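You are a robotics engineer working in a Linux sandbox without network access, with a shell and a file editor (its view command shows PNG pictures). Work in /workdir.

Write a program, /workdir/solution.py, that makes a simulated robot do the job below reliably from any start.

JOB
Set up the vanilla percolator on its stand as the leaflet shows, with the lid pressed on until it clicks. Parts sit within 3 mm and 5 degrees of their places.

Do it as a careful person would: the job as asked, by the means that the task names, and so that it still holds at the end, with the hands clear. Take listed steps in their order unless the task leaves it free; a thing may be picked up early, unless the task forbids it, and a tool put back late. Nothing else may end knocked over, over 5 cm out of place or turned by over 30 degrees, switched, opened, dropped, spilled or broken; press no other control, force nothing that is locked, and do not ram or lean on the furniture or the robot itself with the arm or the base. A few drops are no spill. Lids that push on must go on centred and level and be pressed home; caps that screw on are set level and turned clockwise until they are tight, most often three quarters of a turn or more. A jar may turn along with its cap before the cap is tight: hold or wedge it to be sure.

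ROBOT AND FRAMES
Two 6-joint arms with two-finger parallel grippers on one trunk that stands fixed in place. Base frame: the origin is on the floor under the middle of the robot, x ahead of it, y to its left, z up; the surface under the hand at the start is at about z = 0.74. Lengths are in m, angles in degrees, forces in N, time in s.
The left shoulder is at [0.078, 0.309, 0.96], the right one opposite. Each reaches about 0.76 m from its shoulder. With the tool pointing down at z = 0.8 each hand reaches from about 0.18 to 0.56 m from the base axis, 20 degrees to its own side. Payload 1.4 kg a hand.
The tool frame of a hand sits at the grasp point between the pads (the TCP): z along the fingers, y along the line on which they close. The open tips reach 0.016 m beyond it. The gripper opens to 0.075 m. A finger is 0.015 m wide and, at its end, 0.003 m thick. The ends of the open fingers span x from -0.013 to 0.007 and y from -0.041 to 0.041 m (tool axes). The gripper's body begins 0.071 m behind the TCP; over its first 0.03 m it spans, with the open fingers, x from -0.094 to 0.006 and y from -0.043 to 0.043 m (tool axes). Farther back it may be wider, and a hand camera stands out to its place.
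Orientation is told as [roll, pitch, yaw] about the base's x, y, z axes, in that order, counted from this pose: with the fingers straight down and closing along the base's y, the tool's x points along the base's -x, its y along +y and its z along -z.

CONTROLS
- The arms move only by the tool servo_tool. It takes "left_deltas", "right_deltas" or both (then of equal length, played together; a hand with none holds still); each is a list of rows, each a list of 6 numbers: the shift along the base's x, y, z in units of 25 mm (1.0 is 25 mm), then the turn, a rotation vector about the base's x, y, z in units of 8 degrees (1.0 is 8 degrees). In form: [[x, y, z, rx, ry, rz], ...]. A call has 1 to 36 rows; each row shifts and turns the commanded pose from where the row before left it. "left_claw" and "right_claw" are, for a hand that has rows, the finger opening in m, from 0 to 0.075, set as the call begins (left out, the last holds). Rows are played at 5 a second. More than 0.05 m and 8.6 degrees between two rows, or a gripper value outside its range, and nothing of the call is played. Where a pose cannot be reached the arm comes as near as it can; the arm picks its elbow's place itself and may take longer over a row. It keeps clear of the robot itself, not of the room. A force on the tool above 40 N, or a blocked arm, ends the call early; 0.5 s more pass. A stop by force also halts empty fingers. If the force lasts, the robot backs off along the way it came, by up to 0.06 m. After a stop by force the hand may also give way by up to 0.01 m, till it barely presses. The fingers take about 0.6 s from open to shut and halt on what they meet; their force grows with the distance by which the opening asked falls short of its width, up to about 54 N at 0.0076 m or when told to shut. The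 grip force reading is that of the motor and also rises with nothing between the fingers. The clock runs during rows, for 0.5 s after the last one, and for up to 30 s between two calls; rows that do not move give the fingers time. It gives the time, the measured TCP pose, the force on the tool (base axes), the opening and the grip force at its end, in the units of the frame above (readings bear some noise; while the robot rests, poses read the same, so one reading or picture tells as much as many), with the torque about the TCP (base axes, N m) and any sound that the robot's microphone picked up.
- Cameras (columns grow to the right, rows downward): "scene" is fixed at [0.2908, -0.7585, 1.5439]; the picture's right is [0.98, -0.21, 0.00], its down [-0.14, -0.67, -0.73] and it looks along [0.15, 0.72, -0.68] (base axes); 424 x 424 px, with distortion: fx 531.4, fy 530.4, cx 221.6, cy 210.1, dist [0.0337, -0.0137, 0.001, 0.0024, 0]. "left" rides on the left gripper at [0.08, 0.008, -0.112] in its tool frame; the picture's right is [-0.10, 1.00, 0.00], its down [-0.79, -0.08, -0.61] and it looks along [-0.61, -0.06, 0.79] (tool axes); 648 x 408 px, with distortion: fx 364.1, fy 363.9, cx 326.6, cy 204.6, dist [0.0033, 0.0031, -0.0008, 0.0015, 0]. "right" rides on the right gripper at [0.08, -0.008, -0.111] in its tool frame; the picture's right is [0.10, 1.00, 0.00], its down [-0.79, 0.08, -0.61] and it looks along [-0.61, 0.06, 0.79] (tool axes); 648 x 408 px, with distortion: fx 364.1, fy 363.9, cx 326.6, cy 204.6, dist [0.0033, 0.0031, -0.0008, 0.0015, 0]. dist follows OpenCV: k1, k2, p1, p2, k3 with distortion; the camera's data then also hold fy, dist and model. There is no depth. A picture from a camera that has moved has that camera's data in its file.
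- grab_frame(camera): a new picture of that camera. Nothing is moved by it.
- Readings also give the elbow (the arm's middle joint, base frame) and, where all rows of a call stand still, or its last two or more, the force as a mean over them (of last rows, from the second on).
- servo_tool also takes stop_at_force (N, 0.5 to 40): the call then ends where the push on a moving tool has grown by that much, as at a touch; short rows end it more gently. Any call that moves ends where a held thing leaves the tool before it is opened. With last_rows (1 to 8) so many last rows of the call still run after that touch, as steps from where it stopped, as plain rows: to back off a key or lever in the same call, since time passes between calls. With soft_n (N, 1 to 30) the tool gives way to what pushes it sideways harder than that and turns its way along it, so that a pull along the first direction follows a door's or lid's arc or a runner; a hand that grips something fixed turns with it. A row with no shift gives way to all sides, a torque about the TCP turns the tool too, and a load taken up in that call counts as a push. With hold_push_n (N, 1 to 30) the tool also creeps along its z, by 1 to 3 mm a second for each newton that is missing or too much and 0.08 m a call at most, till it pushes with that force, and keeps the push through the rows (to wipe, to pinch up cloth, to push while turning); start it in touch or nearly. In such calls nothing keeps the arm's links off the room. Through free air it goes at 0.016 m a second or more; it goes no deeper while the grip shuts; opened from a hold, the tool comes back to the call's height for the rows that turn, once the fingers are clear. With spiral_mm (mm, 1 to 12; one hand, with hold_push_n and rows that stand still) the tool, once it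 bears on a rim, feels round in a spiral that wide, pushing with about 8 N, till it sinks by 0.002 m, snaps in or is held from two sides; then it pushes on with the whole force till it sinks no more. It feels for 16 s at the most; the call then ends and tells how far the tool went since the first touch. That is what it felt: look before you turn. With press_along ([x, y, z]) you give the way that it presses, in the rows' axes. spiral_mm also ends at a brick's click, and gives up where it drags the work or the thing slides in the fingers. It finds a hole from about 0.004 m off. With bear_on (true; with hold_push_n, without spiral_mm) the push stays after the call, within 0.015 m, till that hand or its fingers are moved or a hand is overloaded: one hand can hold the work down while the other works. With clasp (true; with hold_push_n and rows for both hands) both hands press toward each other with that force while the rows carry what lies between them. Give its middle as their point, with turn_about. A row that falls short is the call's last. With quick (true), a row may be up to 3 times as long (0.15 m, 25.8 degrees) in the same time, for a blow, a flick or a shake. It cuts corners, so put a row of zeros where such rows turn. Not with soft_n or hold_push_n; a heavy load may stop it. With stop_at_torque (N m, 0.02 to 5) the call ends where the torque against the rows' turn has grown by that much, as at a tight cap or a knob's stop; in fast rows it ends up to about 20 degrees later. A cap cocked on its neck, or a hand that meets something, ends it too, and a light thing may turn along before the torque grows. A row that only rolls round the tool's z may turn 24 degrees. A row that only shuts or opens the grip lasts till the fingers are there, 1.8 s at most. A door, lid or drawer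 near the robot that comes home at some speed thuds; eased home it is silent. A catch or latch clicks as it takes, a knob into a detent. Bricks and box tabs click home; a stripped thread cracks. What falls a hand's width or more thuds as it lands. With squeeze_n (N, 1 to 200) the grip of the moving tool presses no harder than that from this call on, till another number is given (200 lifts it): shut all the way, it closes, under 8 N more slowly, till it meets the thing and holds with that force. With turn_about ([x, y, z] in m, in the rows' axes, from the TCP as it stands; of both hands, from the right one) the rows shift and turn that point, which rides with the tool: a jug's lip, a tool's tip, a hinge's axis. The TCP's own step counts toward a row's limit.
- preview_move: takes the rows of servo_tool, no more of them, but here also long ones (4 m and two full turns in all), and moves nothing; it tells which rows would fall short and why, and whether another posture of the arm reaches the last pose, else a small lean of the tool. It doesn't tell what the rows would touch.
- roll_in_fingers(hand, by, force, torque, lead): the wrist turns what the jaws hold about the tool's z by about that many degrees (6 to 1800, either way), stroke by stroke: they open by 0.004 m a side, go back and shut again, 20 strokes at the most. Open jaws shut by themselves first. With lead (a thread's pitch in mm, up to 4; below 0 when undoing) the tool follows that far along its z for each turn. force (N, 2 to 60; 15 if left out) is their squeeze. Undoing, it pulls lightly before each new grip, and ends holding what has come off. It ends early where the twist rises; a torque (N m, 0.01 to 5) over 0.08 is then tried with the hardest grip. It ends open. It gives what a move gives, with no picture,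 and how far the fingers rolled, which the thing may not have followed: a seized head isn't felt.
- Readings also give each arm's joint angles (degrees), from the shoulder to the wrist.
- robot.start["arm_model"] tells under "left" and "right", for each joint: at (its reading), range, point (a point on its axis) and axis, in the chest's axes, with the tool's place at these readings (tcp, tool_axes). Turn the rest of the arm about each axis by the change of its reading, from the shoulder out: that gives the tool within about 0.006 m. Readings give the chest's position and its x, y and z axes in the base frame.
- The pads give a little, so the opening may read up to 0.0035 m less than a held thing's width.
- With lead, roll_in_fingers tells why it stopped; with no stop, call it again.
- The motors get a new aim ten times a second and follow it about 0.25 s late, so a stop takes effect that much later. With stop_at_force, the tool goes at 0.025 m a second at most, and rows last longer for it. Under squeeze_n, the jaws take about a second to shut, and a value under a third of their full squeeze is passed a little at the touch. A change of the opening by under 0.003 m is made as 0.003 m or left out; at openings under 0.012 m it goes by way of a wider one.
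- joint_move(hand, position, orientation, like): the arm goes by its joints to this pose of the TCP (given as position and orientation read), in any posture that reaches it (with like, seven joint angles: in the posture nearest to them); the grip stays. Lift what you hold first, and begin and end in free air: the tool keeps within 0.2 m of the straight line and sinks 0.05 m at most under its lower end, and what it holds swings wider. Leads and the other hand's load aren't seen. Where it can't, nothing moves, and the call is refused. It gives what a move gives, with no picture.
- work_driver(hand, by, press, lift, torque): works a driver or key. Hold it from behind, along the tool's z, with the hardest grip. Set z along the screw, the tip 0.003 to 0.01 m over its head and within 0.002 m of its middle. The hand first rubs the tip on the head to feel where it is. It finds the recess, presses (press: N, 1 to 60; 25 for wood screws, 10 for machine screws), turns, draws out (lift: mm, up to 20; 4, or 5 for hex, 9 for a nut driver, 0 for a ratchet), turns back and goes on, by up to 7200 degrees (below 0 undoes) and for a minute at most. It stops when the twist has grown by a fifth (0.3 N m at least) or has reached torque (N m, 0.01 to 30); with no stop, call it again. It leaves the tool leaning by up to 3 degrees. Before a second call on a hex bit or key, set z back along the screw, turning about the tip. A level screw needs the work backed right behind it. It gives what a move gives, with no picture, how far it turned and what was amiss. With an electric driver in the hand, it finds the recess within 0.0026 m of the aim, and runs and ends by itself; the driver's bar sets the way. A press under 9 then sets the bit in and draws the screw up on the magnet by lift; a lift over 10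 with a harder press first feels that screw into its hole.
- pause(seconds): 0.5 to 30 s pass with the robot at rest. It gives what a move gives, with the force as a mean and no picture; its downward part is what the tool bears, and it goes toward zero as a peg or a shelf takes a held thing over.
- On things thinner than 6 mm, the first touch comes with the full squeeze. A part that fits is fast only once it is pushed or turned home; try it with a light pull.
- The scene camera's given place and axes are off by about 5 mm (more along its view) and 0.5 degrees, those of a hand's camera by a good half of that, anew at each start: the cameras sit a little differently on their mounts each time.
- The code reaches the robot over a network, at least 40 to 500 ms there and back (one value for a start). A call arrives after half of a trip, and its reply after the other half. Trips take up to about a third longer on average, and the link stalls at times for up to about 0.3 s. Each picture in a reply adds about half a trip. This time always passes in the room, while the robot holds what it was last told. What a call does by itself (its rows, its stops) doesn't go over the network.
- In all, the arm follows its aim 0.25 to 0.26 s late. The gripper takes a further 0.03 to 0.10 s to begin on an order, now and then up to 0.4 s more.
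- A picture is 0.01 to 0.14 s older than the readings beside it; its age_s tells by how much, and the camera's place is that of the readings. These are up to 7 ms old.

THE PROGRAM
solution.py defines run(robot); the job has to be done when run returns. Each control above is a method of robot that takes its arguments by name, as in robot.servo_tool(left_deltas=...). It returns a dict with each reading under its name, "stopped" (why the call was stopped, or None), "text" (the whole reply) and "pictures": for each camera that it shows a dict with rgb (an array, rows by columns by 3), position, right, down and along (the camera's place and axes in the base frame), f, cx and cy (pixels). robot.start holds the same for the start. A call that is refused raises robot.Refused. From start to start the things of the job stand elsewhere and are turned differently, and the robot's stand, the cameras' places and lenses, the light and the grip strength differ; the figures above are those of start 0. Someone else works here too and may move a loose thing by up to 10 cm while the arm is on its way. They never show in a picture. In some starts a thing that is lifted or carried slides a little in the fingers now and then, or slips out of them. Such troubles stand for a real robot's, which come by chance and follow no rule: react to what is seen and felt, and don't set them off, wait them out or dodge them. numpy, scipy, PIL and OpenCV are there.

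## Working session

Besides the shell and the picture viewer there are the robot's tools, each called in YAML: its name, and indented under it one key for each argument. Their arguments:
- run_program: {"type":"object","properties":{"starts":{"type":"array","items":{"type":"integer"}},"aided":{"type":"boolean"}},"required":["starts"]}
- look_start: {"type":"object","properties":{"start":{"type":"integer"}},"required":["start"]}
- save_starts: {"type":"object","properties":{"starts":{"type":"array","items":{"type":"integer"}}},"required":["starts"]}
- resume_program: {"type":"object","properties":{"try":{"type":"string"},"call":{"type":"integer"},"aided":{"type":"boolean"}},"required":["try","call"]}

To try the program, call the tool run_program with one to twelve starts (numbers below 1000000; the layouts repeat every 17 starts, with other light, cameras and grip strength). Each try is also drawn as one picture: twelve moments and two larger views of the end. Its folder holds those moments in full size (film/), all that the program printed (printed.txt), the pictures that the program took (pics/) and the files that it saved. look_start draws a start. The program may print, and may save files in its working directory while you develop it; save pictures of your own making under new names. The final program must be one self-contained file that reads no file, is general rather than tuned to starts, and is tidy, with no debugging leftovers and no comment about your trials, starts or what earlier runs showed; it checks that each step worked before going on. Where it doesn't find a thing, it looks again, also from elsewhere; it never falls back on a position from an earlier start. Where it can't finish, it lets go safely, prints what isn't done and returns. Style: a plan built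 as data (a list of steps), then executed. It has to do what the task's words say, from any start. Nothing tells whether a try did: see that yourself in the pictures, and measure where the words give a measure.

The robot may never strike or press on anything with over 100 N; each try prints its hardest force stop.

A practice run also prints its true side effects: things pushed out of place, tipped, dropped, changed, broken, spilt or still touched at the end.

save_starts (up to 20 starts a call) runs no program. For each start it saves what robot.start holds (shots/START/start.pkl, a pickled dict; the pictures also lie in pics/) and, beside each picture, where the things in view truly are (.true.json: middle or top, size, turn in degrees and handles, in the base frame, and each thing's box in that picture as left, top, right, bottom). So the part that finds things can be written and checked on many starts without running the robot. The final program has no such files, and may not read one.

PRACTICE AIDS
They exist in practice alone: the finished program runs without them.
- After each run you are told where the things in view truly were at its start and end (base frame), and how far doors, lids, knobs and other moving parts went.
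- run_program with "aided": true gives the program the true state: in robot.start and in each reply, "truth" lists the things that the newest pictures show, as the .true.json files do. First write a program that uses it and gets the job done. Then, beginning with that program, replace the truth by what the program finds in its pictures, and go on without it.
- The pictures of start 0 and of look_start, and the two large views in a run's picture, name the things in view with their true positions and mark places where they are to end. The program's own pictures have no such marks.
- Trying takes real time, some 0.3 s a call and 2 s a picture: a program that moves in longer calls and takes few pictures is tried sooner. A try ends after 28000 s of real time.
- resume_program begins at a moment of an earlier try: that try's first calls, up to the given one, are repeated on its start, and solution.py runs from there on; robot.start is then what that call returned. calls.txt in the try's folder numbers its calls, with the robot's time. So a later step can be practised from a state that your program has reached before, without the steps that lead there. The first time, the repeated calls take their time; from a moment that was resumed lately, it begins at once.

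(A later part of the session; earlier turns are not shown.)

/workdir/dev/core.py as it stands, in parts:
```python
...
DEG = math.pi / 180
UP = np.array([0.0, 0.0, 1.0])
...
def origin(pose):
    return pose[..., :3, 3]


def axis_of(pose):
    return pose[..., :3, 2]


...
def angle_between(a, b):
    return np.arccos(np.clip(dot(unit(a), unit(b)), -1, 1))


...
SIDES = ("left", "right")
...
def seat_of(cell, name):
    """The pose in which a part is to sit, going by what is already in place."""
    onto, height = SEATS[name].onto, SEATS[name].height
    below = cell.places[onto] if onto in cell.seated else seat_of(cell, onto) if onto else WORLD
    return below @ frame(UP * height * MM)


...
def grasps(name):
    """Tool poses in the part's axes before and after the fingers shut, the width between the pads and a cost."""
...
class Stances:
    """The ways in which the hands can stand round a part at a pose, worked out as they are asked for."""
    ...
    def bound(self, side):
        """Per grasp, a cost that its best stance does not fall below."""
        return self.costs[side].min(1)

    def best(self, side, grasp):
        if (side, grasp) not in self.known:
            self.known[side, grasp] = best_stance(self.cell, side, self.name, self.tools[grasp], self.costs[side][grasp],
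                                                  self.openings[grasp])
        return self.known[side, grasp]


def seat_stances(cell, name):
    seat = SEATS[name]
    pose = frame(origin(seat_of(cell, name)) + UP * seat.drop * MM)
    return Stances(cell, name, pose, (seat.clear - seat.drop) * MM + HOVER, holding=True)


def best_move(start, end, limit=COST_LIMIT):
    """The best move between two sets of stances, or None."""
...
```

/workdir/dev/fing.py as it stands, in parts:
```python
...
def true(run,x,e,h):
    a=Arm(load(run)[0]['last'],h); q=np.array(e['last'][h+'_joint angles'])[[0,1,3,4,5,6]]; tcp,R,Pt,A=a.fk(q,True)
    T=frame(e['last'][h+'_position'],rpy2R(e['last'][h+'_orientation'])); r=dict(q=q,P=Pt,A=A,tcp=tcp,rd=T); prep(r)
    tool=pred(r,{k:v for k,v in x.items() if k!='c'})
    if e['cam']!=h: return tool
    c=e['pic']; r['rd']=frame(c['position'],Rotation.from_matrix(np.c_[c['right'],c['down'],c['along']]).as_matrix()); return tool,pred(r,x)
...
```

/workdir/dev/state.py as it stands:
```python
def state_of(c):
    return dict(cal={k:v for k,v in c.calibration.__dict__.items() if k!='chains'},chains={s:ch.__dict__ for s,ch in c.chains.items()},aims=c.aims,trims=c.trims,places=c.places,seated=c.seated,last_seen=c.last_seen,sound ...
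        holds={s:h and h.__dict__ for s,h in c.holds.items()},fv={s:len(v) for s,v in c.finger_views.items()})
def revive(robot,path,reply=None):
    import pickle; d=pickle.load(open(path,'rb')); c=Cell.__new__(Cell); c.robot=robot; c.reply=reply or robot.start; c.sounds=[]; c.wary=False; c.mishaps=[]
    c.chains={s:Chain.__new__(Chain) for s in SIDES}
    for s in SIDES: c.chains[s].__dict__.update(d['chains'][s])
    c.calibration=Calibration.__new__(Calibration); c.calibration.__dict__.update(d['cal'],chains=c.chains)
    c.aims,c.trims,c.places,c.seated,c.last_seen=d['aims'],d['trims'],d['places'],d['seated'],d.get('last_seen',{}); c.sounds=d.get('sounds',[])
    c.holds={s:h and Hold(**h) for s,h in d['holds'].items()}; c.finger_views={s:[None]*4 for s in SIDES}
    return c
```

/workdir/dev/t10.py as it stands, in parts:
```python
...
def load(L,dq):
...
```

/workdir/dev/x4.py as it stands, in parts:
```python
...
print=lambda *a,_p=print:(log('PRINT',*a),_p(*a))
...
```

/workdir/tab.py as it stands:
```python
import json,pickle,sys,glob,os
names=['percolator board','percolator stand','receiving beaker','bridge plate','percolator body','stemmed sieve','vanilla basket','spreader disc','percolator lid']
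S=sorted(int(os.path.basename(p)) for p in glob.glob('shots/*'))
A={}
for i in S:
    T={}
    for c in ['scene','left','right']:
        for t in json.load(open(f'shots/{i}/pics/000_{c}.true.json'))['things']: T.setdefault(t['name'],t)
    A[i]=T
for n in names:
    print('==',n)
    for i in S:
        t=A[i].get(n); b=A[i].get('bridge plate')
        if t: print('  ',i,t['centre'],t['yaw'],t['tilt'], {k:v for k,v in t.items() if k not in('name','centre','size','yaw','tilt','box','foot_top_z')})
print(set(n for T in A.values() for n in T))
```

```bash
cd /workdir && cat src/h_search.py; cat build.py; cat dev/t10.py; cat dev/lg.sh
```

```text
# ---------------------------------------------------------------- keeping track of the parts

SEARCH_ORDER = ("plate", "basket", "disc", "lid", "sieve", "body", "beaker")
# Where the left hand looks to see its half of the bench (x, y, distance in mm; elevation in degrees).
LOOKOUTS = [(0, 0, 360, 48), (-140, 110, 290, 70), (-140, 320, 290, 70), (-30, 230, 310, 55),
            (60, 330, 310, 48), (90, 70, 300, 45)]
CLEAR, DIM = 0.53, 0.36


def look_at(cell, side, point, distance, elevation, **options):
    """A view of a point from well above the things on the bench, or None."""
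    cell.park(other(side))
    with cell.warily():
        tool = cell.vantage(side, point, distance, elevation, **options)
        if tool is None or cell.route(side, tool) is None:
            return None
        cell.travel(side, tool, OPEN)
    view = cell.look(side)
    return view if view.placed else None


def sides_near(cell, point):
    return sorted(SIDES, key=lambda side: length(point - cell.shoulder(side)))


def bearing(view, point):
    return unit(point - origin(view.pose))


def track(name, pose, doubt, views, wider=None, guesses=(), enough=0.55):
    """The fit of a part that ought to be near a pose. If that is poor, guesses and a wider search may beat it."""
    cameras = [view.pose for view in views]

    def judge(twists, reach):
        return weigh(name, nudged(pose, twists), views, reach)

    def rival(room, start, handicap):
        fit = align(SHAPES[name], pose, room, views, [4, 2.5, 2.5, 1.5, 1, 1], (start, cameras))
        return (fit.matched.sum() > 0.8 * first.matched.sum()) * fit.quality - handicap, fit

    first = align(SHAPES[name], pose, doubt, views, [4, 4, 2.5, 2.5, 1.5, 1, 1])
    fits = [(first.quality, first)] + [rival(4 * doubt, guess, 0.05) for guess in guesses]
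    for room, needed in [(9 * doubt, enough)] + ([] if wider is None else [(wider, enough - 0.1)]):
        if max(fit.quality for _, fit in fits) < needed:
            twists = likely_twists(room, judge, (20, 12, 9, 6, 3), 600, 3)
            fits += [rival(room, nudged(pose, twist), 0.1) for twist in twists]
    return max(fits, key=lambda found: found[0])[1]


def convincing(fit):
    return fit.quality > CLEAR and fit.matched.sum() > 70 and (fit.cover > 0.3).sum() > 1


def recall(cell, name, views):
    """The fit of a lost part that is in its seat or where it was last seen after all, or None."""
    for pose in (cell.last_seen[name], seat_of(cell, name)) if name in cell.last_seen else ():
        near = facing(name, pose, views)[:3]
        fit = near and track(name, pose, about_middle(name, 2, 3), near)
        if fit and convincing(fit) and colour_match(name, fit.pose, near) > 0.5:
            return fit
    return None


def identify(cell, views):
    """Enters the missing parts that the views show clearly, and returns points where others may be."""
    hints = []
    for name in [name for name in SEARCH_ORDER if name in cell.missing()]:
        for view in views:
            for shape, pose in [(RIG, WORLD)] + cell.things()[1:]:
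                view.explain(shape, pose)
        fit = recall(cell, name, views) or spot(name, views, cell.things())
        if fit and convincing(fit):
            cell.places[name] = fit.pose
        elif fit and fit.quality > DIM:
            hints.append(middle_of(name, fit.pose))
    for view in views:
        view.cached.clear()
    return hints


def look_round(cell, point, views, count):
    """Adds views of a point, from other directions than the views so far."""
    for side in [sides_near(cell, point)[0]] * count + sides_near(cell, point)[1:]:
        apart = [bearing(view, point) for view in views if len(facing("disc", frame(point), [view]))]
        view = look_at(cell, side, point, 0.28, 58 * DEG, apart=apart[-3:]) if count else None
        if view:
            views.append(view)
            count -= 1


def survey(cell, varied):
    """Views of the whole bench."""
    views = []
    for side, sense in (("right", -1), ("left", 1)):
        for x, y, distance, elevation in LOOKOUTS:
            point = np.array([x, sense * y, 15]) * MM
            apart = [bearing(view, point) for view in views[-1:]] if varied else []
            view = look_at(cell, side, point, distance * MM, elevation * DEG, apart=apart)
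            views += [view] if view else []
    return views


def search(cell):
    """Looks for all missing parts: first where one was last seen, then all over the bench."""
    for attempt in range(4):
        if not cell.missing():
            return
        name, views = cell.missing()[0], []
        if attempt == 0 and name in cell.last_seen:
            point = middle_of(name, cell.last_seen[name])
            point[2] = origin(seat_of(cell, name))[2] if length(point[:2]) < 0.05 else 0.02
            look_round(cell, point, views, 2)
        else:
            views = survey(cell, varied=attempt == 2)
        for hint in identify(cell, views):
            if cell.missing():
                look_round(cell, hint, views, 2)
                identify(cell, views[-2:] + facing("disc", frame(hint), views[:-2])[:2])
    if cell.missing():
        raise Impasse(f"cannot find the {' and the '.join(cell.missing())}")


def refit(name, pose, views, shift=2.0, angle=3.0):
    widths = [8, 6, 4, 4, 2.5, 1.5, 1, 1] if shift > 2.5 else [4, 2.5, 2.5, 1.5, 1, 1]
    return align(SHAPES[name], pose, about_middle(name, shift, angle), views, widths)


def review(cell, view):
    """Raises Trouble if the view shows that a loose part is no longer where it was."""
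    for name in [name for name in cell.places if name not in cell.seated]:
        if facing(name, cell.places[name], [view]):
            fit = refit(name, cell.places[name], [view])
            if fit.cover[0] > 0.55 and fit.shown[0] > 40 and fit.quality < 0.3:
                cell.lose(name)
    if cell.missing():
        raise Trouble(f"the {cell.missing()[0]} has been moved")


def sight_rest(cell, name, views):
    """Measures a part that rests and returns its shift. It counts as lost if the views do not show it there."""
    fit = track(name, cell.places[name], about_middle(name, 1.5, 2), views)
    if fit.shown.sum() > 40 and fit.quality < 0.36:
        cell.lose(name)
        raise Trouble(f"the {name} is not where it was")
    shift = length(middle_of(name, fit.pose) - middle_of(name, cell.places[name]))
    cell.places[name] = fit.pose
    return shift


def sight_load(cell, side, views):
    """Measures how a part sits in the fingers. Tells whether the views showed it."""
    hold, tool = cell.holds[side], cell.tool(side)
    carry = np.kron(np.eye(2), hold.grip[:3, :3].T)
    carry[:3, 3:] = -hold.grip[:3, :3].T @ skew(origin(hold.grip))
    slides = shifted(tool @ hold.grip, np.outer([4, 8, 12], -UP) * MM)
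    fit = track(hold.name, tool @ hold.grip, carry @ spread([2, 1, 2], [1.5, 4, 1.5]) @ carry.T, views,
                carry @ spread([7, 1.5, 7], [3, 25, 3]) @ carry.T, slides)
    if fit.quality < 0.38 or fit.matched.sum() < 25:
        return False
    hold.grip = inverse(tool) @ fit.pose
    return True


def check_ends(cell):
    """Looks along the axis of a lying basket to tell its filled end from its bottom."""
    pose, views = cell.places["basket"], []
    middle = middle_of("basket", pose)
    for side in sides_near(cell, middle):
        along = axis_of(pose) * np.sign(dot(axis_of(pose), middle - cell.shoulder(side)))
        for sense in (1, -1):
            view = look_at(cell, side, middle, 0.25, 42 * DEG, heading=math.atan2(*(sense * along)[1::-1]), pull=6)
            if view:
                review(cell, view)
                views.append(view)
                pose = refit("basket", pose, views).pose
                ways = pose, end_over_end("basket", pose)
                matches = [colour_match("basket", way, views) for way in ways]
                cell.places["basket"] = ways[np.argmax(matches)]
                if abs(matches[0] - matches[1]) > 0.2:
                    return
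"""python3 build.py [tail]: concatenates src/*.py into dev/core.py, and into solution.py (with a dev tail if one is named)"""
import glob,sys
text='\n\n'.join(open(f).read() for f in sorted(glob.glob('/workdir/src/*.py')))
open('/workdir/dev/core.py','w').write(text)
if len(sys.argv)>1:
    open('/workdir/solution.py','w').write(text if sys.argv[1]=='final' else text+'\n\n'+''.join(open(f'/workdir/dev/{t}.py').read()+'\n' for t in sys.argv[1:]))
"""offline plans: t10.py dq4 layout..."""
from core import *; import pickle,glob,sys,time,json,os
exec(open('/workdir/dev/state.py').read())
class R: start=None
def txt(n,m):
    T=inverse(m.hold.grip); al=angle_between(axis_of(T),-UP)/DEG*np.sign(-T[2,0])
    return '%s %s a%.0f h%.0f k%.0f c%.1f'%(n[:3],m.side[0],al,origin(T)[2]*1e3,length(turn_vector((m.grasp@m.hold.grip)[:3,:3]))/DEG,m.cost)
def load(L,dq):
    if L==14:
        c=revive(R,sorted(glob.glob('/workdir/runs/016_start65/state_*.pkl'),key=lambda p:int(p.split('_')[-1][:-4]))[1],{'a':1})
        c.reply=pickle.load(open('/workdir/shots/14/start.pkl','rb'))
    else: c=pickle.load(open(glob.glob(f'/workdir/runs/01[01]_start{L+34}')[0]+'/cell.pkl','rb'))
    st=pickle.load(open(f'/workdir/shots/{L}/start.pkl','rb')); cal=Calibration(c.chains,c.calibration.mounts)
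    t=[t for f in glob.glob(f'/workdir/shots/{L}/pics/*.true.json') for t in (lambda j:j if isinstance(j,list) else j['things'])(json.load(open(f))) if t['name']=='bridge plate'][0]
    cal.values[:2]=np.array(t['centre'][:2])-[.08,.2]-STAND_GUESS[:2]
    for s in SIDES: cal.values[cal.columns(s)[9]]=dq*DEG
    c.calibration=cal; c.seated=[]; c.mishaps=[]; c.last_seen={}
    return c
if __name__=='__main__':
  for a in sys.argv[2:]:
    c=load(int(a),float(sys.argv[1])); o=[]; t=time.time(); first=dict(c.places)
    for n in SEATS:
        B=seat_stances(c,n); m=best_move(Stances(c,n,c.places[n]),B)
        if m:
            if m.cost>2.5 or n in os.environ.get('SHOW',''): o.append(txt(n,m))
        if not m or m.cost>7:
            now=c.places; c.places=first; m=best_relay(c,Stances(c,n,c.places[n]),B); c.places=now
            o.append('RELAY '+(txt(n,m)+' to %s %s'%((middle_of(n,m.goal)*1e3).round(),axis_of(m.goal).round(1)) if m else n+' NONE'))
        c.places[n]=seat_of(c,n); c.seated.append(n)
    try: s,T,_=pressing_stance(c); o.append('press %s %.0f'%(s[0],angle_between(axis_of(T),-UP)/DEG))
    except Impasse: o.append('NO PRESS')
    print(int(a)%17,' | '.join(o),'%.0fs'%(time.time()-t),flush=True)
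#!/bin/bash
# lg.sh run pattern before after [count]
grep -m ${5:-1} -B$3 -A$4 -- "$2" /workdir/runs/$1/log.txt | sed 's/truetilt/tt/; s/ \+/ /g; s/\[ /[/g; s/moved/mv/' | cut -c1-${W:-175}
```

```bash
cd /workdir && export OMP_NUM_THREADS=1 OPENBLAS_NUM_THREADS=1 && python3 build.py && cd dev && (SHOW=body python3 t10.py 0 14 5 & SHOW=body python3 t10.py 3 14 5; wait); cat t24.py; python3 ../tab.py | head -40
```

```text
14 pla l a52 h11 k0 c3.0 | RELAY bod l a38 h56 k0 c0.5 to [-50. 245.  46.] [0. 0. 1.] | bas r a82 h57 k0 c3.4 | press r 22 4s
5 bod l a38 h56 k0 c0.2 | RELAY dis l a52 h18 k0 c3.3 to [-180.    0.   -2.] [-0.  0.  1.] | press l 32 2s
14 RELAY pla l a52 h15 k0 c4.5 to [-180.   80.   -3.] [-0.  0.  1.] | RELAY bod l a38 h56 k0 c0.5 to [-50. 245.  46.] [0. 0. 1.] | bas r a82 h57 k0 c3.4 | press r 24 9s
5 pla l a45 h12 k8 c2.5 | bod l a38 h56 k0 c0.2 | RELAY disc NONE | press l 34 2s
from t10 import *
np.set_printoptions(precision=0,suppress=True,linewidth=200)
n=sys.argv[1]
for L in map(int,sys.argv[3:]):
    c=load(L,float(sys.argv[2]))
    for k in SEATS:
        if k==n: break
        c.places[k]=seat_of(c,k); c.seated.append(k)
    A,B=Stances(c,n,c.places[n]),seat_stances(c,n); print('layout',L,origin(inverse(c.calibration.world_from_base()))*1e3,{k:origin(p)[:2]*1e3 for k,p in c.places.items() if k not in c.seated and length(origin(p)-origin(c.places[n]))<.25})
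    for side in SIDES:
        for g,T in enumerate(grasps(n)[0]):
            lean=angle_between(axis_of(T),-UP)/DEG; t=''
            if lean>75: continue
            for S,rise in ((A,LIFT),(B,(SEATS[n].clear-SEATS[n].drop)*MM+HOVER)):
                tools=S.tools[g]; room=c.posture(side,np.array([tools,shifted(tools,UP*rise),backed(tools,APPROACH)]),1)[1]; i=room.min(0).argmax()
                gap=c.clearance(side,tools[i:i+1],S.openings[g],without=[n],parked=True)
                t+=' | hd %.0f room %s gap %.0f c %.1f'%(math.atan2(*axis_of(tools[i])[1::-1])/DEG,np.maximum(room[:,i]/DEG,-9),gap[0]*1e3,S.best(side,g)[0]) if room.min(0).max()>-3*DEG else ' | -'
            if t.count('hd')==2 or t.count("hd"): print(' ',side[0],'lean %.0f'%lean,t)
== percolator board
== percolator stand
== receiving beaker
== bridge plate
== percolator body
== stemmed sieve
== vanilla basket
== spreader disc
== percolator lid
set()
```

```bash
cd /workdir/dev && export OMP_NUM_THREADS=1 OPENBLAS_NUM_THREADS=1 && python3 t24.py body 0 14; cat > t32.py <<'E'
from t10 import *
c=load(14,0)
for k,p in c.places.items(): print(k,(origin(p)*1e3).round(),axis_of(p).round(2))
for k in ('beaker','plate'): c.places[k]=seat_of(c,k); c.seated.append(k)
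A,B=Stances(c,'body',c.places['body']),seat_stances(c,'body')
for side in SIDES:
  for g,T in enumerate(grasps('body')[0]):
    if np.isfinite(A.bound(side)[g]+B.bound(side)[g]): print(side,round(angle_between(axis_of(T),-UP)/DEG),round(origin(T)[2]*1e3),np.round([grasps('body')[3][g],A.bound(side)[g],A.best(side,g)[0],B.bound(side)[g],B.best(side,g)[0]],1))
print(best_move(A,B))
E
python3 t32.py
```

```text
layout 14 [ 560. -140.  748.] {'body': array([-37., 305.])}
  l lean 75  | hd 52 room [13. 13. 15.] gap -12 c inf | -
  l lean 68  | hd 53 room [21. 21. 22.] gap -5 c 2.5 | -
  l lean 60  | hd 53 room [27. 27. 25.] gap -1 c 1.5 | -
  l lean 52  | hd 53 room [26. 26. 26.] gap 8 c 1.0 | -
  l lean 45  | hd 53 room [24. 24. 26.] gap 16 c 0.8 | -
  l lean 30  | hd -89 room [24. 24. 23.] gap 30 c 0.5 | -
  l lean 75  | hd -88 room [14. 14. 14.] gap -21 c inf | -
  l lean 68  | hd 53 room [21. 21. 22.] gap -7 c inf | -
  l lean 60  | hd 53 room [27. 27. 25.] gap -3 c 1.5 | -
  l lean 52  | hd 53 room [26. 26. 26.] gap -2 c 1.2 | -
  l lean 45  | hd 53 room [24. 24. 26.] gap 6 c 0.9 | -
  l lean 38  | hd -89 room [26. 25. 24.] gap 24 c 0.7 | -
  l lean 30  | hd -89 room [24. 24. 24.] gap 30 c 0.5 | -
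  l lean 8  | hd 70 room [20. 18. 17.] gap 30 c 0.3 | -
  l lean 0  | hd 149 room [19. 17. 16.] gap 30 c 0.3 | -
  l lean 8  | hd 89 room [17. 15. 14.] gap 30 c 0.1 | -
  l lean 38  | hd -17 room [40. 39. 43.] gap 6 c 0.1 | -
  l lean 75  | hd 22 room [34. 37. 32.] gap -17 c inf | hd -40 room [30. 29. 37.] gap 8 c 0.0
  r lean 75  | - | hd -50 room [13. 13. 13.] gap -6 c inf
  r lean 68  | - | hd -50 room [21. 21. 17.] gap -4 c 2.8
  r lean 60  | - | hd -50 room [21. 19. 18.] gap -1 c 1.7
  r lean 52  | - | hd -50 room [20. 18. 17.] gap 6 c 1.3
  r lean 45  | - | hd -50 room [19. 17. 17.] gap 13 c 1.0
  r lean 30  | - | hd -50 room [16. 12. 13.] gap 18 c 0.8
  r lean 75  | - | hd -50 room [13. 13. 13.] gap -9 c inf
  r lean 68  | - | hd -50 room [21. 21. 18.] gap -7 c 3.4
  r lean 60  | - | hd -50 room [21. 20. 18.] gap -4 c 2.2
  r lean 52  | - | hd -50 room [20. 19. 18.] gap -2 c 1.5
  r lean 45  | - | hd -50 room [20. 17. 17.] gap 3 c 1.1
  r lean 38  | - | hd -50 room [18. 15. 16.] gap 8 c 0.9
  r lean 30  | - | hd -50 room [17. 13. 14.] gap 8 c 0.7
  r lean 8  | - | hd 80 room [7. 2. 3.] gap 8 c inf
  r lean 38  | - | hd 20 room [32. 29. 34.] gap 8 c 0.0
  r lean 75  | hd 42 room [31. 32. 37.] gap -18 c inf | hd 50 room [43. 46. 41.] gap 8 c 0.0
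plate [ 80. 200.   7.] [-0.01 -0.    1.  ]
basket [ -40. -397.   14.] [ 0.31  0.95 -0.  ]
disc [145. -37.  -0.] [-0.01  0.    1.  ]
lid [ -27. -233.   -0.] [0.01 0.   1.  ]
sieve [-93.  38.  -0.] [-0.  0.  1.]
body [-37. 305.  -1.] [ 0.02 -0.01  1.  ]
beaker [-77. 182.   0.] [0. 0. 1.]
None
```

```bash
cd /workdir && python3 - <<'E'
import json,glob
for L in range(17):
    d={}
    for f in glob.glob(f'/workdir/shots/{L}/pics/*.true.json'):
        j=json.load(open(f))
        for t in (j if isinstance(j,list) else j['things']): d[t['name']]=t
    p=d['bridge plate']['centre']; s=(p[0]-.08,p[1]-.2)
    print(L,'stand',[round(v,2) for v in s],' '.join('%s(%d,%d,%d)'%(n.split()[-1][:4],(t['centre'][0]-s[0])*1e3,(t['centre'][1]-s[1])*1e3,(t['centre'][2]-.748)*1e3) for n,t in d.items() if 'centre' in t and any(k in n for k in('beaker','body','sieve','basket','disc','lid'))))
E
grep -n "FIXTURES\|SUPPORTS\|NEIGHBOURS" src/d_models.py; sed -n 1,98p src/d_models.py
```

```text
0 stand [0.51, -0.04] beak(-59,162,28) body(-100,276,45) siev(-147,-80,36) bask(-65,-294,32) disc(131,40,6) lid(32,-280,28)
1 stand [0.51, -0.09] beak(-76,162,28) body(-96,365,19) siev(24,-173,41) bask(-17,-285,32) disc(96,24,6) lid(137,-323,26)
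2 stand [0.51, 0.01] beak(-110,119,28) body(-128,233,37) siev(-108,-101,41) bask(-168,-292,13) disc(151,111,6) lid(-38,-272,28)
3 stand [0.51, -0.14] beak(-135,189,25) body(-9,401,19) siev(-97,-141,41) bask(32,-245,32) disc(81,-122,12) lid(137,-284,28)
4 stand [0.51, -0.09] beak(-112,167,28) body(-161,251,19) siev(-95,-93,41) bask(-96,-372,14) disc(136,20,6) lid(91,-253,28)
5 stand [0.56, 0.01] beak(-82,162,28) body(-87,274,45) siev(-103,-143,41) bask(-98,-273,32) disc(139,11,6) lid(8,-304,28)
6 stand [0.51, -0.14] beak(-26,195,28) body(-111,220,45) siev(-100,-121,41) bask(-15,-206,32) disc(28,-115,6) lid(79,-291,28)
7 stand [0.51, -0.04] beak(17,330,26) body(-73,317,45) siev(-103,-99,41) bask(-85,-249,32) disc(114,-110,6) lid(28,-256,28)
8 stand [0.51, -0.04] beak(-85,333,25) body(-26,129,45) siev(-100,39,41) bask(-108,-242,32) disc(40,-114,6) lid(34,-184,28)
9 stand [0.51, -0.09] beak(-28,152,28) body(-152,308,37) siev(-136,3,38) bask(-30,-205,32) disc(101,-114,6) lid(97,-273,28)
10 stand [0.51, -0.14] beak(-21,186,28) body(-84,398,19) siev(-87,-165,41) bask(-97,-257,32) disc(110,-133,6) lid(107,-278,28)
11 stand [0.51, -0.09] beak(18,335,25) body(-103,185,45) siev(-136,-33,38) bask(-97,-316,32) disc(127,-9,6) lid(89,-219,28)
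12 stand [0.51, -0.14] beak(-135,137,25) body(-105,252,45) siev(-144,-79,33) bask(-49,-211,32) disc(21,-113,6) lid(93,-232,28)
13 stand [0.51, -0.04] beak(-53,333,25) body(-65,176,45) siev(-103,84,41) bask(-76,-364,13) disc(-3,-122,6) lid(90,-286,28)
14 stand [0.56, -0.14] beak(-52,197,28) body(-37,304,45) siev(-93,38,41) bask(-30,-366,13) disc(143,-36,6) lid(-27,-232,28)
15 stand [0.51, -0.09] beak(-72,158,28) body(-103,283,45) siev(-33,-119,41) bask(5,-197,32) disc(146,-64,6) lid(-70,-337,26)
16 stand [0.51, -0.09] beak(-79,163,28) body(-11,308,45) siev(-71,-138,41) bask(-65,-307,32) disc(94,62,6) lid(115,-172,28)
20:FIXTURES = Shape(*STAND, CUP)
21:SUPPORTS = Shape(PEDESTAL, *RAILS)
22:NEIGHBOURS = Shape(
# ---------------------------------------------------------------- the kit, the bench and the hands
# The world frame is that of the stand: its origin lies under the ring's middle, on the board's top.

WORLD = np.eye(4)
TABLE_LEVEL = -8 * MM
POST = [(0, 16.5), (6.93, 16.5, "|"), (6.93, 85.4, "o"), (3.42, 85.4, "|"), (3.42, 100.2, "o"),
        (1.5, 103.2, "o"), (0, 103.2)]
BOARD = slab(oblong(20, 280, 640, 11.1), -8, 0, drawn=[0], step=12 * MM)
STAND = [slab(oblong(0, 98.4, 148.4, 3), 0, 15.3, drawn=[15.3], step=7 * MM),
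         slab(oblong(0, 99.8, 149.8, 3), 3.6, 14.3, drawn=[3.6], step=7 * MM),
         Lathe([(24.75, 16.5, "o"), (30, 16.5, "o"), (30, 20.8, "o"), (24.75, 20.8, "o")]),
         Lathe(POST, (0, 55.1, 0)), Lathe(POST, (0, -55.1, 0))]
LABEL = slab([(-102.9, 50.2), (-115.3, 50.2), (-115.3, -50.2), (-102.9, -50.2)], 0, 0.3,
             drawn=[0.3], step=7 * MM)
CUP = Lathe([(20, 0, "o|"), (20, 32, "o"), (16.5, 32, "o"), (16.5, 0)], (-50, 245.3, 0))
PEDESTAL = Lathe([(0, 0), (14, 0, "o"), (14, 7, "o"), (0, 7)], (70.5, -140.2, 0))
RAILS = [box((55, 105), (y - 3, y + 3), (0, 7)) for y in (165, 235)]
RIG = Shape(BOARD, LABEL, *STAND, CUP, PEDESTAL)
GROUND = Shape(BOARD, box((-400, 600), (-800, 800), (-60, -8)), PEDESTAL, *RAILS)
FIXTURES = Shape(*STAND, CUP)
SUPPORTS = Shape(PEDESTAL, *RAILS)
NEIGHBOURS = Shape(
    Block([(x, y, z) for y in (-250, 270) for x, z in ((180, -8), (270, 265), (420, -8))]),  # leaflet
    Block([(x, y, -8) for x in (32, 150) for y in (412, 650)]
          + [(x, y, 45) for x in (58, 120) for y in (470, 600)]),  # the heap of cloth
    box((-500, 500), (-900, -458), (100, 154)),  # side table
    box((-500, 500), (-900, -505), (-60, 228)))  # its frame and what stands on it

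PLATE_OUTLINE = [(sense * x, sense * y) for sense in (1, -1) for x, y in
                 [(27.8, -4.7), (27.8, 4.7), (10.5, 61.7), (4.1, 66.8), (-4.1, 66.8), (-10.5, 61.7)]]
SHAPES = {
    "beaker": Shape(Lathe([(0, 0), (23.5, 0), (23.5, 1.7, "o|"), (24.1, 53), (24.35, 55.6, "o"),
                           (22.2, 55.6, "o"), (22.2, 2), (0, 2)], opaque=False), turned=True),
    "plate": Shape(slab(PLATE_OUTLINE, 0.4, 9.9, drawn=[0.4, 9.9],
                        bores=[(0, 0, 15.85), (0, 55, 3.85), (0, -55, 3.85)])),
    "body": Shape(Lathe([(0, 0), (3.3, 0, "|"), (15.4, 20, "o|"), (15.4, 30), (26, 30.4, "o"),
                         (26, 33, "o|"), (26, 77), (29, 77, "o"), (29, 79.3, "o"), (26, 79.3, "|"),
                         (26, 89.2, "o"), (23.2, 89.2, "o"), (23.2, 33), (0, 33)]), turned=True),
    "sieve": Shape(Lathe([(0, 0), (22.3, 0.3, "o"), (21.7, 3.9, "o"), (5.94, 3.9, "|"),
                          (5.94, 79.1, "o"), (2.66, 82.2, "o"), (0, 82.2)]), turned=True),
    "basket": Shape(Lathe([(6.5, 0, "o"), (22, 0, "o|"), (22, 63.9, "o"), (19.5, 63.9, "o"),
                           (6.8, 63.5, "o")]), turned=True),
    "disc": Shape(Lathe([(6.45, 0, "o"), (22.15, 0, "o"), (22.15, 3, "o"), (12, 3.45, "o|"),
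                         (12, 12.06, "o"), (6.45, 12.06, "o")]), turned=True),
    "lid": Shape(Lathe([(26.5, 0, "o"), (29.4, 0, "o|"), (29.4, 43.4, "o"), (8.4, 43.4, "|"),
                        (9.9, 57.3, "o"), (0, 57.3), (0, 40), (26.5, 40)]), turned=True),
}

# A finger's cross-sections along the tool's z: (z, front x, back x, inner y, outer y).
FINGER = np.array([(16, -5.6, 5.0, 0, 2.7), (8, -13.4, 5.1, 0, 4.2), (-5, -23, 5.2, 0, 6.2),
                   (-20, -39, 5.3, 1.5, 11), (-40, -55.7, 5.5, 2.4, 19.5), (-58, -88, 5.7, 2.9, 26.4),
                   (-71, -94, 5.7, 3, 34)])
OPEN = 75 * MM


def finger_lines(opening):
    """The edges of both fingers that the hand's own camera sees, as solids without a body."""
    z, front, back, inner, outer = FINGER[:-1].T
    lines = []
    for sense in (1, -1):
        inside, outside = sense * (opening / MM / 2 + np.array([inner, outer]))
        lines += [np.c_[back, outside, z], np.c_[front, inside, z],
                  [(back[0], inside[0], z[0]), (back[0], outside[0], z[0])],
                  [(back[0], inside[0], z[0]), (front[0], inside[0], z[0])]]
    corners = [(x, y, z) for x in (-90, -80) for y in (-5, 5) for z in (-150, -140)]
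    return Shape(Block(corners, lines, step=2.5 * MM))


@cache
def hand_shape(opening_mm):
    """What a hand hides, a little too large."""
    solids = [box((-96, 8), (-88, 88), (-110, -68)), box((-80, -8), (-35, 35), (-210, -110))]
    for sense in (1, -1):
        for sections in FINGER[:3], FINGER[2:]:
            solids.append(Block([(x, sense * (opening_mm / 2 + y), z + (z > 10))
                                 for z, front, back, inner, outer in sections
                                 for x in (front - 1.5, back + 0.5) for y in (inner - 0.3, outer + 1)]))
    return Shape(*solids)


@cache
def hand_cloud(opening_mm):
    """Points on a hand, and how much farther than the fingertips each has to stay from things."""
    points = []
    for z in np.r_[16:-20:-4, -20:-72:-8]:
        front, back, inner, outer = (np.interp(-z, -FINGER[:, 0], column) for column in FINGER.T[1:])
        for x in np.linspace(front, back, 2 + int((back - front) / (6 if z > -20 else 12))):
            points += [(x, sense * (opening_mm / 2 + y), z, max(0, -z) / 25)
                       for sense in (1, -1) for y in (inner, outer)]
    span = max(45, opening_mm / 2 + 42)
    points += [(x, y, z, 5) for x in np.linspace(-94, 6, 7) for y in np.linspace(-span, span, 11)
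               for z in (-73, -100) if z > -80 or abs(y) == span or x in (-94, 6)]
    points += [(-44, 0, z, 42) for z in (-125, -160, -195)]
    points += [(x, 0, -124, 10) for x in (15, 35, 55)]
    points += [(80 + 0.61 * back + 0.79 * out, y, -112 - 0.79 * back + 0.61 * out, 4.5)  # the camera
               for back in (-1, 12, 25) for out in (-13, 0, 13) for y in (-21, -7, 7, 21)]
    points = np.array(points) * MM
    return points[:, :3], points[:, 3]
```

```bash
cd /workdir && rm -f dev/resume.txt && python3 build.py state rec log x4 && cat dev/x4.py dev/log.py
```

```text
import os
def _step(step):
    def action(c,*parts):
        log('=====',step.text); pickle.dump(state_of(c),open('state_%d.pkl'%c.robot.n,'wb')); step.action(c,*parts)
    return Step(step.text,action,step.parts)
for _n in ('take','set_down','check_ends','push','drag_disc'):
    def _w(f,n):
        def g(*a,**k): log('--',n); return f(*a,**k)
        return g
    G[_n]=_w(G[_n],_n)
wrap(G,'best_relay',lambda m,c,a,b:log('RELAY',a.name,m and '%s cost %.1f to %s'%(m.side,m.cost,pose_txt(m.goal))))
print=lambda *a,_p=print:(log('PRINT',*a),_p(*a))
def run(robot):
    robot=Recorder(robot); plan=[_step(s) for s in PLAN]
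    if os.path.exists('/workdir/dev/resume.txt'):
        path,first=open('/workdir/dev/resume.txt').read().split(); c=revive(robot,path); plan=plan[int(first):]
    else: c=Cell(robot)
    CELL[0]=c
    try:
        left=execute(c,plan); withdraw(c)
        print('LEFT' if left else 'DONE',[s.text for s in left[:1]],round(time.time()-_T0),round(time.process_time()))
    except Exception:
        log(traceback.format_exc()); print(traceback.format_exc()[-400:])
_log=open('log.txt','w'); _T0=time.time()
def log(*a):
    _log.write(' '.join(str(x) for x in a)+'\n'); _log.flush()
def mm(v,k=1): return np.array2string(np.asarray(v)*1e3,precision=k,suppress_small=True,floatmode='fixed',separator=' ').replace('  ',' ')
def pose_txt(p): return '%s tilt %.1f'%(mm(origin(p)),tilt_of(p)/DEG)
def wrap(owner,name,after):
    f=owner[name] if isinstance(owner,dict) else getattr(owner,name)
    def g(*a,**k):
        r=f(*a,**k); after(r,*a,**k); return r
    owner.__setitem__(name,g) if isinstance(owner,dict) else setattr(owner,name,g)
G=globals(); CELL=[None]
def _play(self,side,aims,opening=None,_f=Cell.play,**o):
    CELL[0]=self; who=sys._getframe(1).f_code.co_name; who=who if who!='glide' else sys._getframe(2).f_code.co_name
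    try: _f(self,side,aims,opening,**o)
    finally:
        r=self.reply; h=self.holds[side]; T=self.tool(side); extra=[l for l in r['text'].splitlines() if ':' in l and not l.startswith(('left','right','time','chest','stop'))]
        log('#%d t%.0f %s %s n%d'%(self.robot.n,r['time'],side[0],who,len(aims)),(h.name+' '+pose_txt(T@h.grip)) if h else mm(origin(T)),'lag',mm(origin(self.reading(side))-origin(self.aims[side])),'F',r[side+'_wrist_force'],'w%.1f'%(self.opening(side)*1e3),'STOP '+str(r['stopped']) if r['stopped'] else '',*extra)
Cell.play=_play
_fits=open('fits.pkl','wb')
def _track(fit,name,pose,doubt,views,*_):
    who=sys._getframe(2).f_code.co_name
    if not views: return
    log('  #%d %s %s q%.2f m%s/%s'%(CELL[0].robot.n,who,name,fit.quality,fit.matched.round().astype(int),fit.shown),pose_txt(fit.pose),'moved',mm(origin(fit.pose)-origin(pose)),'%.1fdeg'%(angle_between(axis_of(pose),axis_of(fit.pose))/DEG),truth_txt(name,fit.pose))
    pickle.dump((CELL[0].robot.n,who,name,fit.pose,fit.cameras,[dict(v.__dict__,cached={},explained=[],rgb=cv2.imencode('.jpg',v.rgb,[1,95])[1],hand=(round(CELL[0].opening(v.side)/MM),v.hand[1]),blockers=[(key_of(s),p) for s,p in v.blockers]) for v in views]),_fits); _fits.flush()
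def key_of(s):
    for k,v in SHAPES.items():
        if v is s: return k
    return 'FIXTURES' if s is FIXTURES else next(k for k in range(80) if hand_shape(k) is s)
NAMES={'beaker':'receiving beaker','plate':'bridge plate','body':'percolator body','sieve':'stemmed sieve','basket':'vanilla basket','disc':'spreader disc','lid':'percolator lid'}
STAND_AT=[None]
def truth_txt(name,pose):
    R=CELL[0].robot; t=R.truth.get(NAMES[name])
    if STAND_AT[0] is None and 'bridge plate' in R.truth: c=R.truth['bridge plate']['centre']; STAND_AT[0]=np.array([c[0]-.08,c[1]-.2,.748])
    if not t or t['call']<R.n-1 or STAND_AT[0] is None: return ''
    return 'ERR '+mm(middle_of(name,pose)-(np.array(t['centre'])-STAND_AT[0]))+' truetilt %s'%t['tilt']
wrap(G,'track',_track)
wrap(G,'best_move',lambda m,a,b,*x:x or log('move',a.name,m and '%s a%.0f cost %.1f'%(m.side,angle_between(axis_of(inverse(m.hold.grip)),-UP)/DEG,m.cost)))
wrap(G,'identify',lambda h,cell,views:log('identify',len(views),'missing',cell.missing(),'hints',[mm(x,0) for x in h],{k:pose_txt(p) for k,p in cell.places.items() if k not in cell.seated}))
def _tr(self,*a): Exception.__init__(self,*a); log('TROUBLE',*a)
Trouble.__init__=_tr
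```

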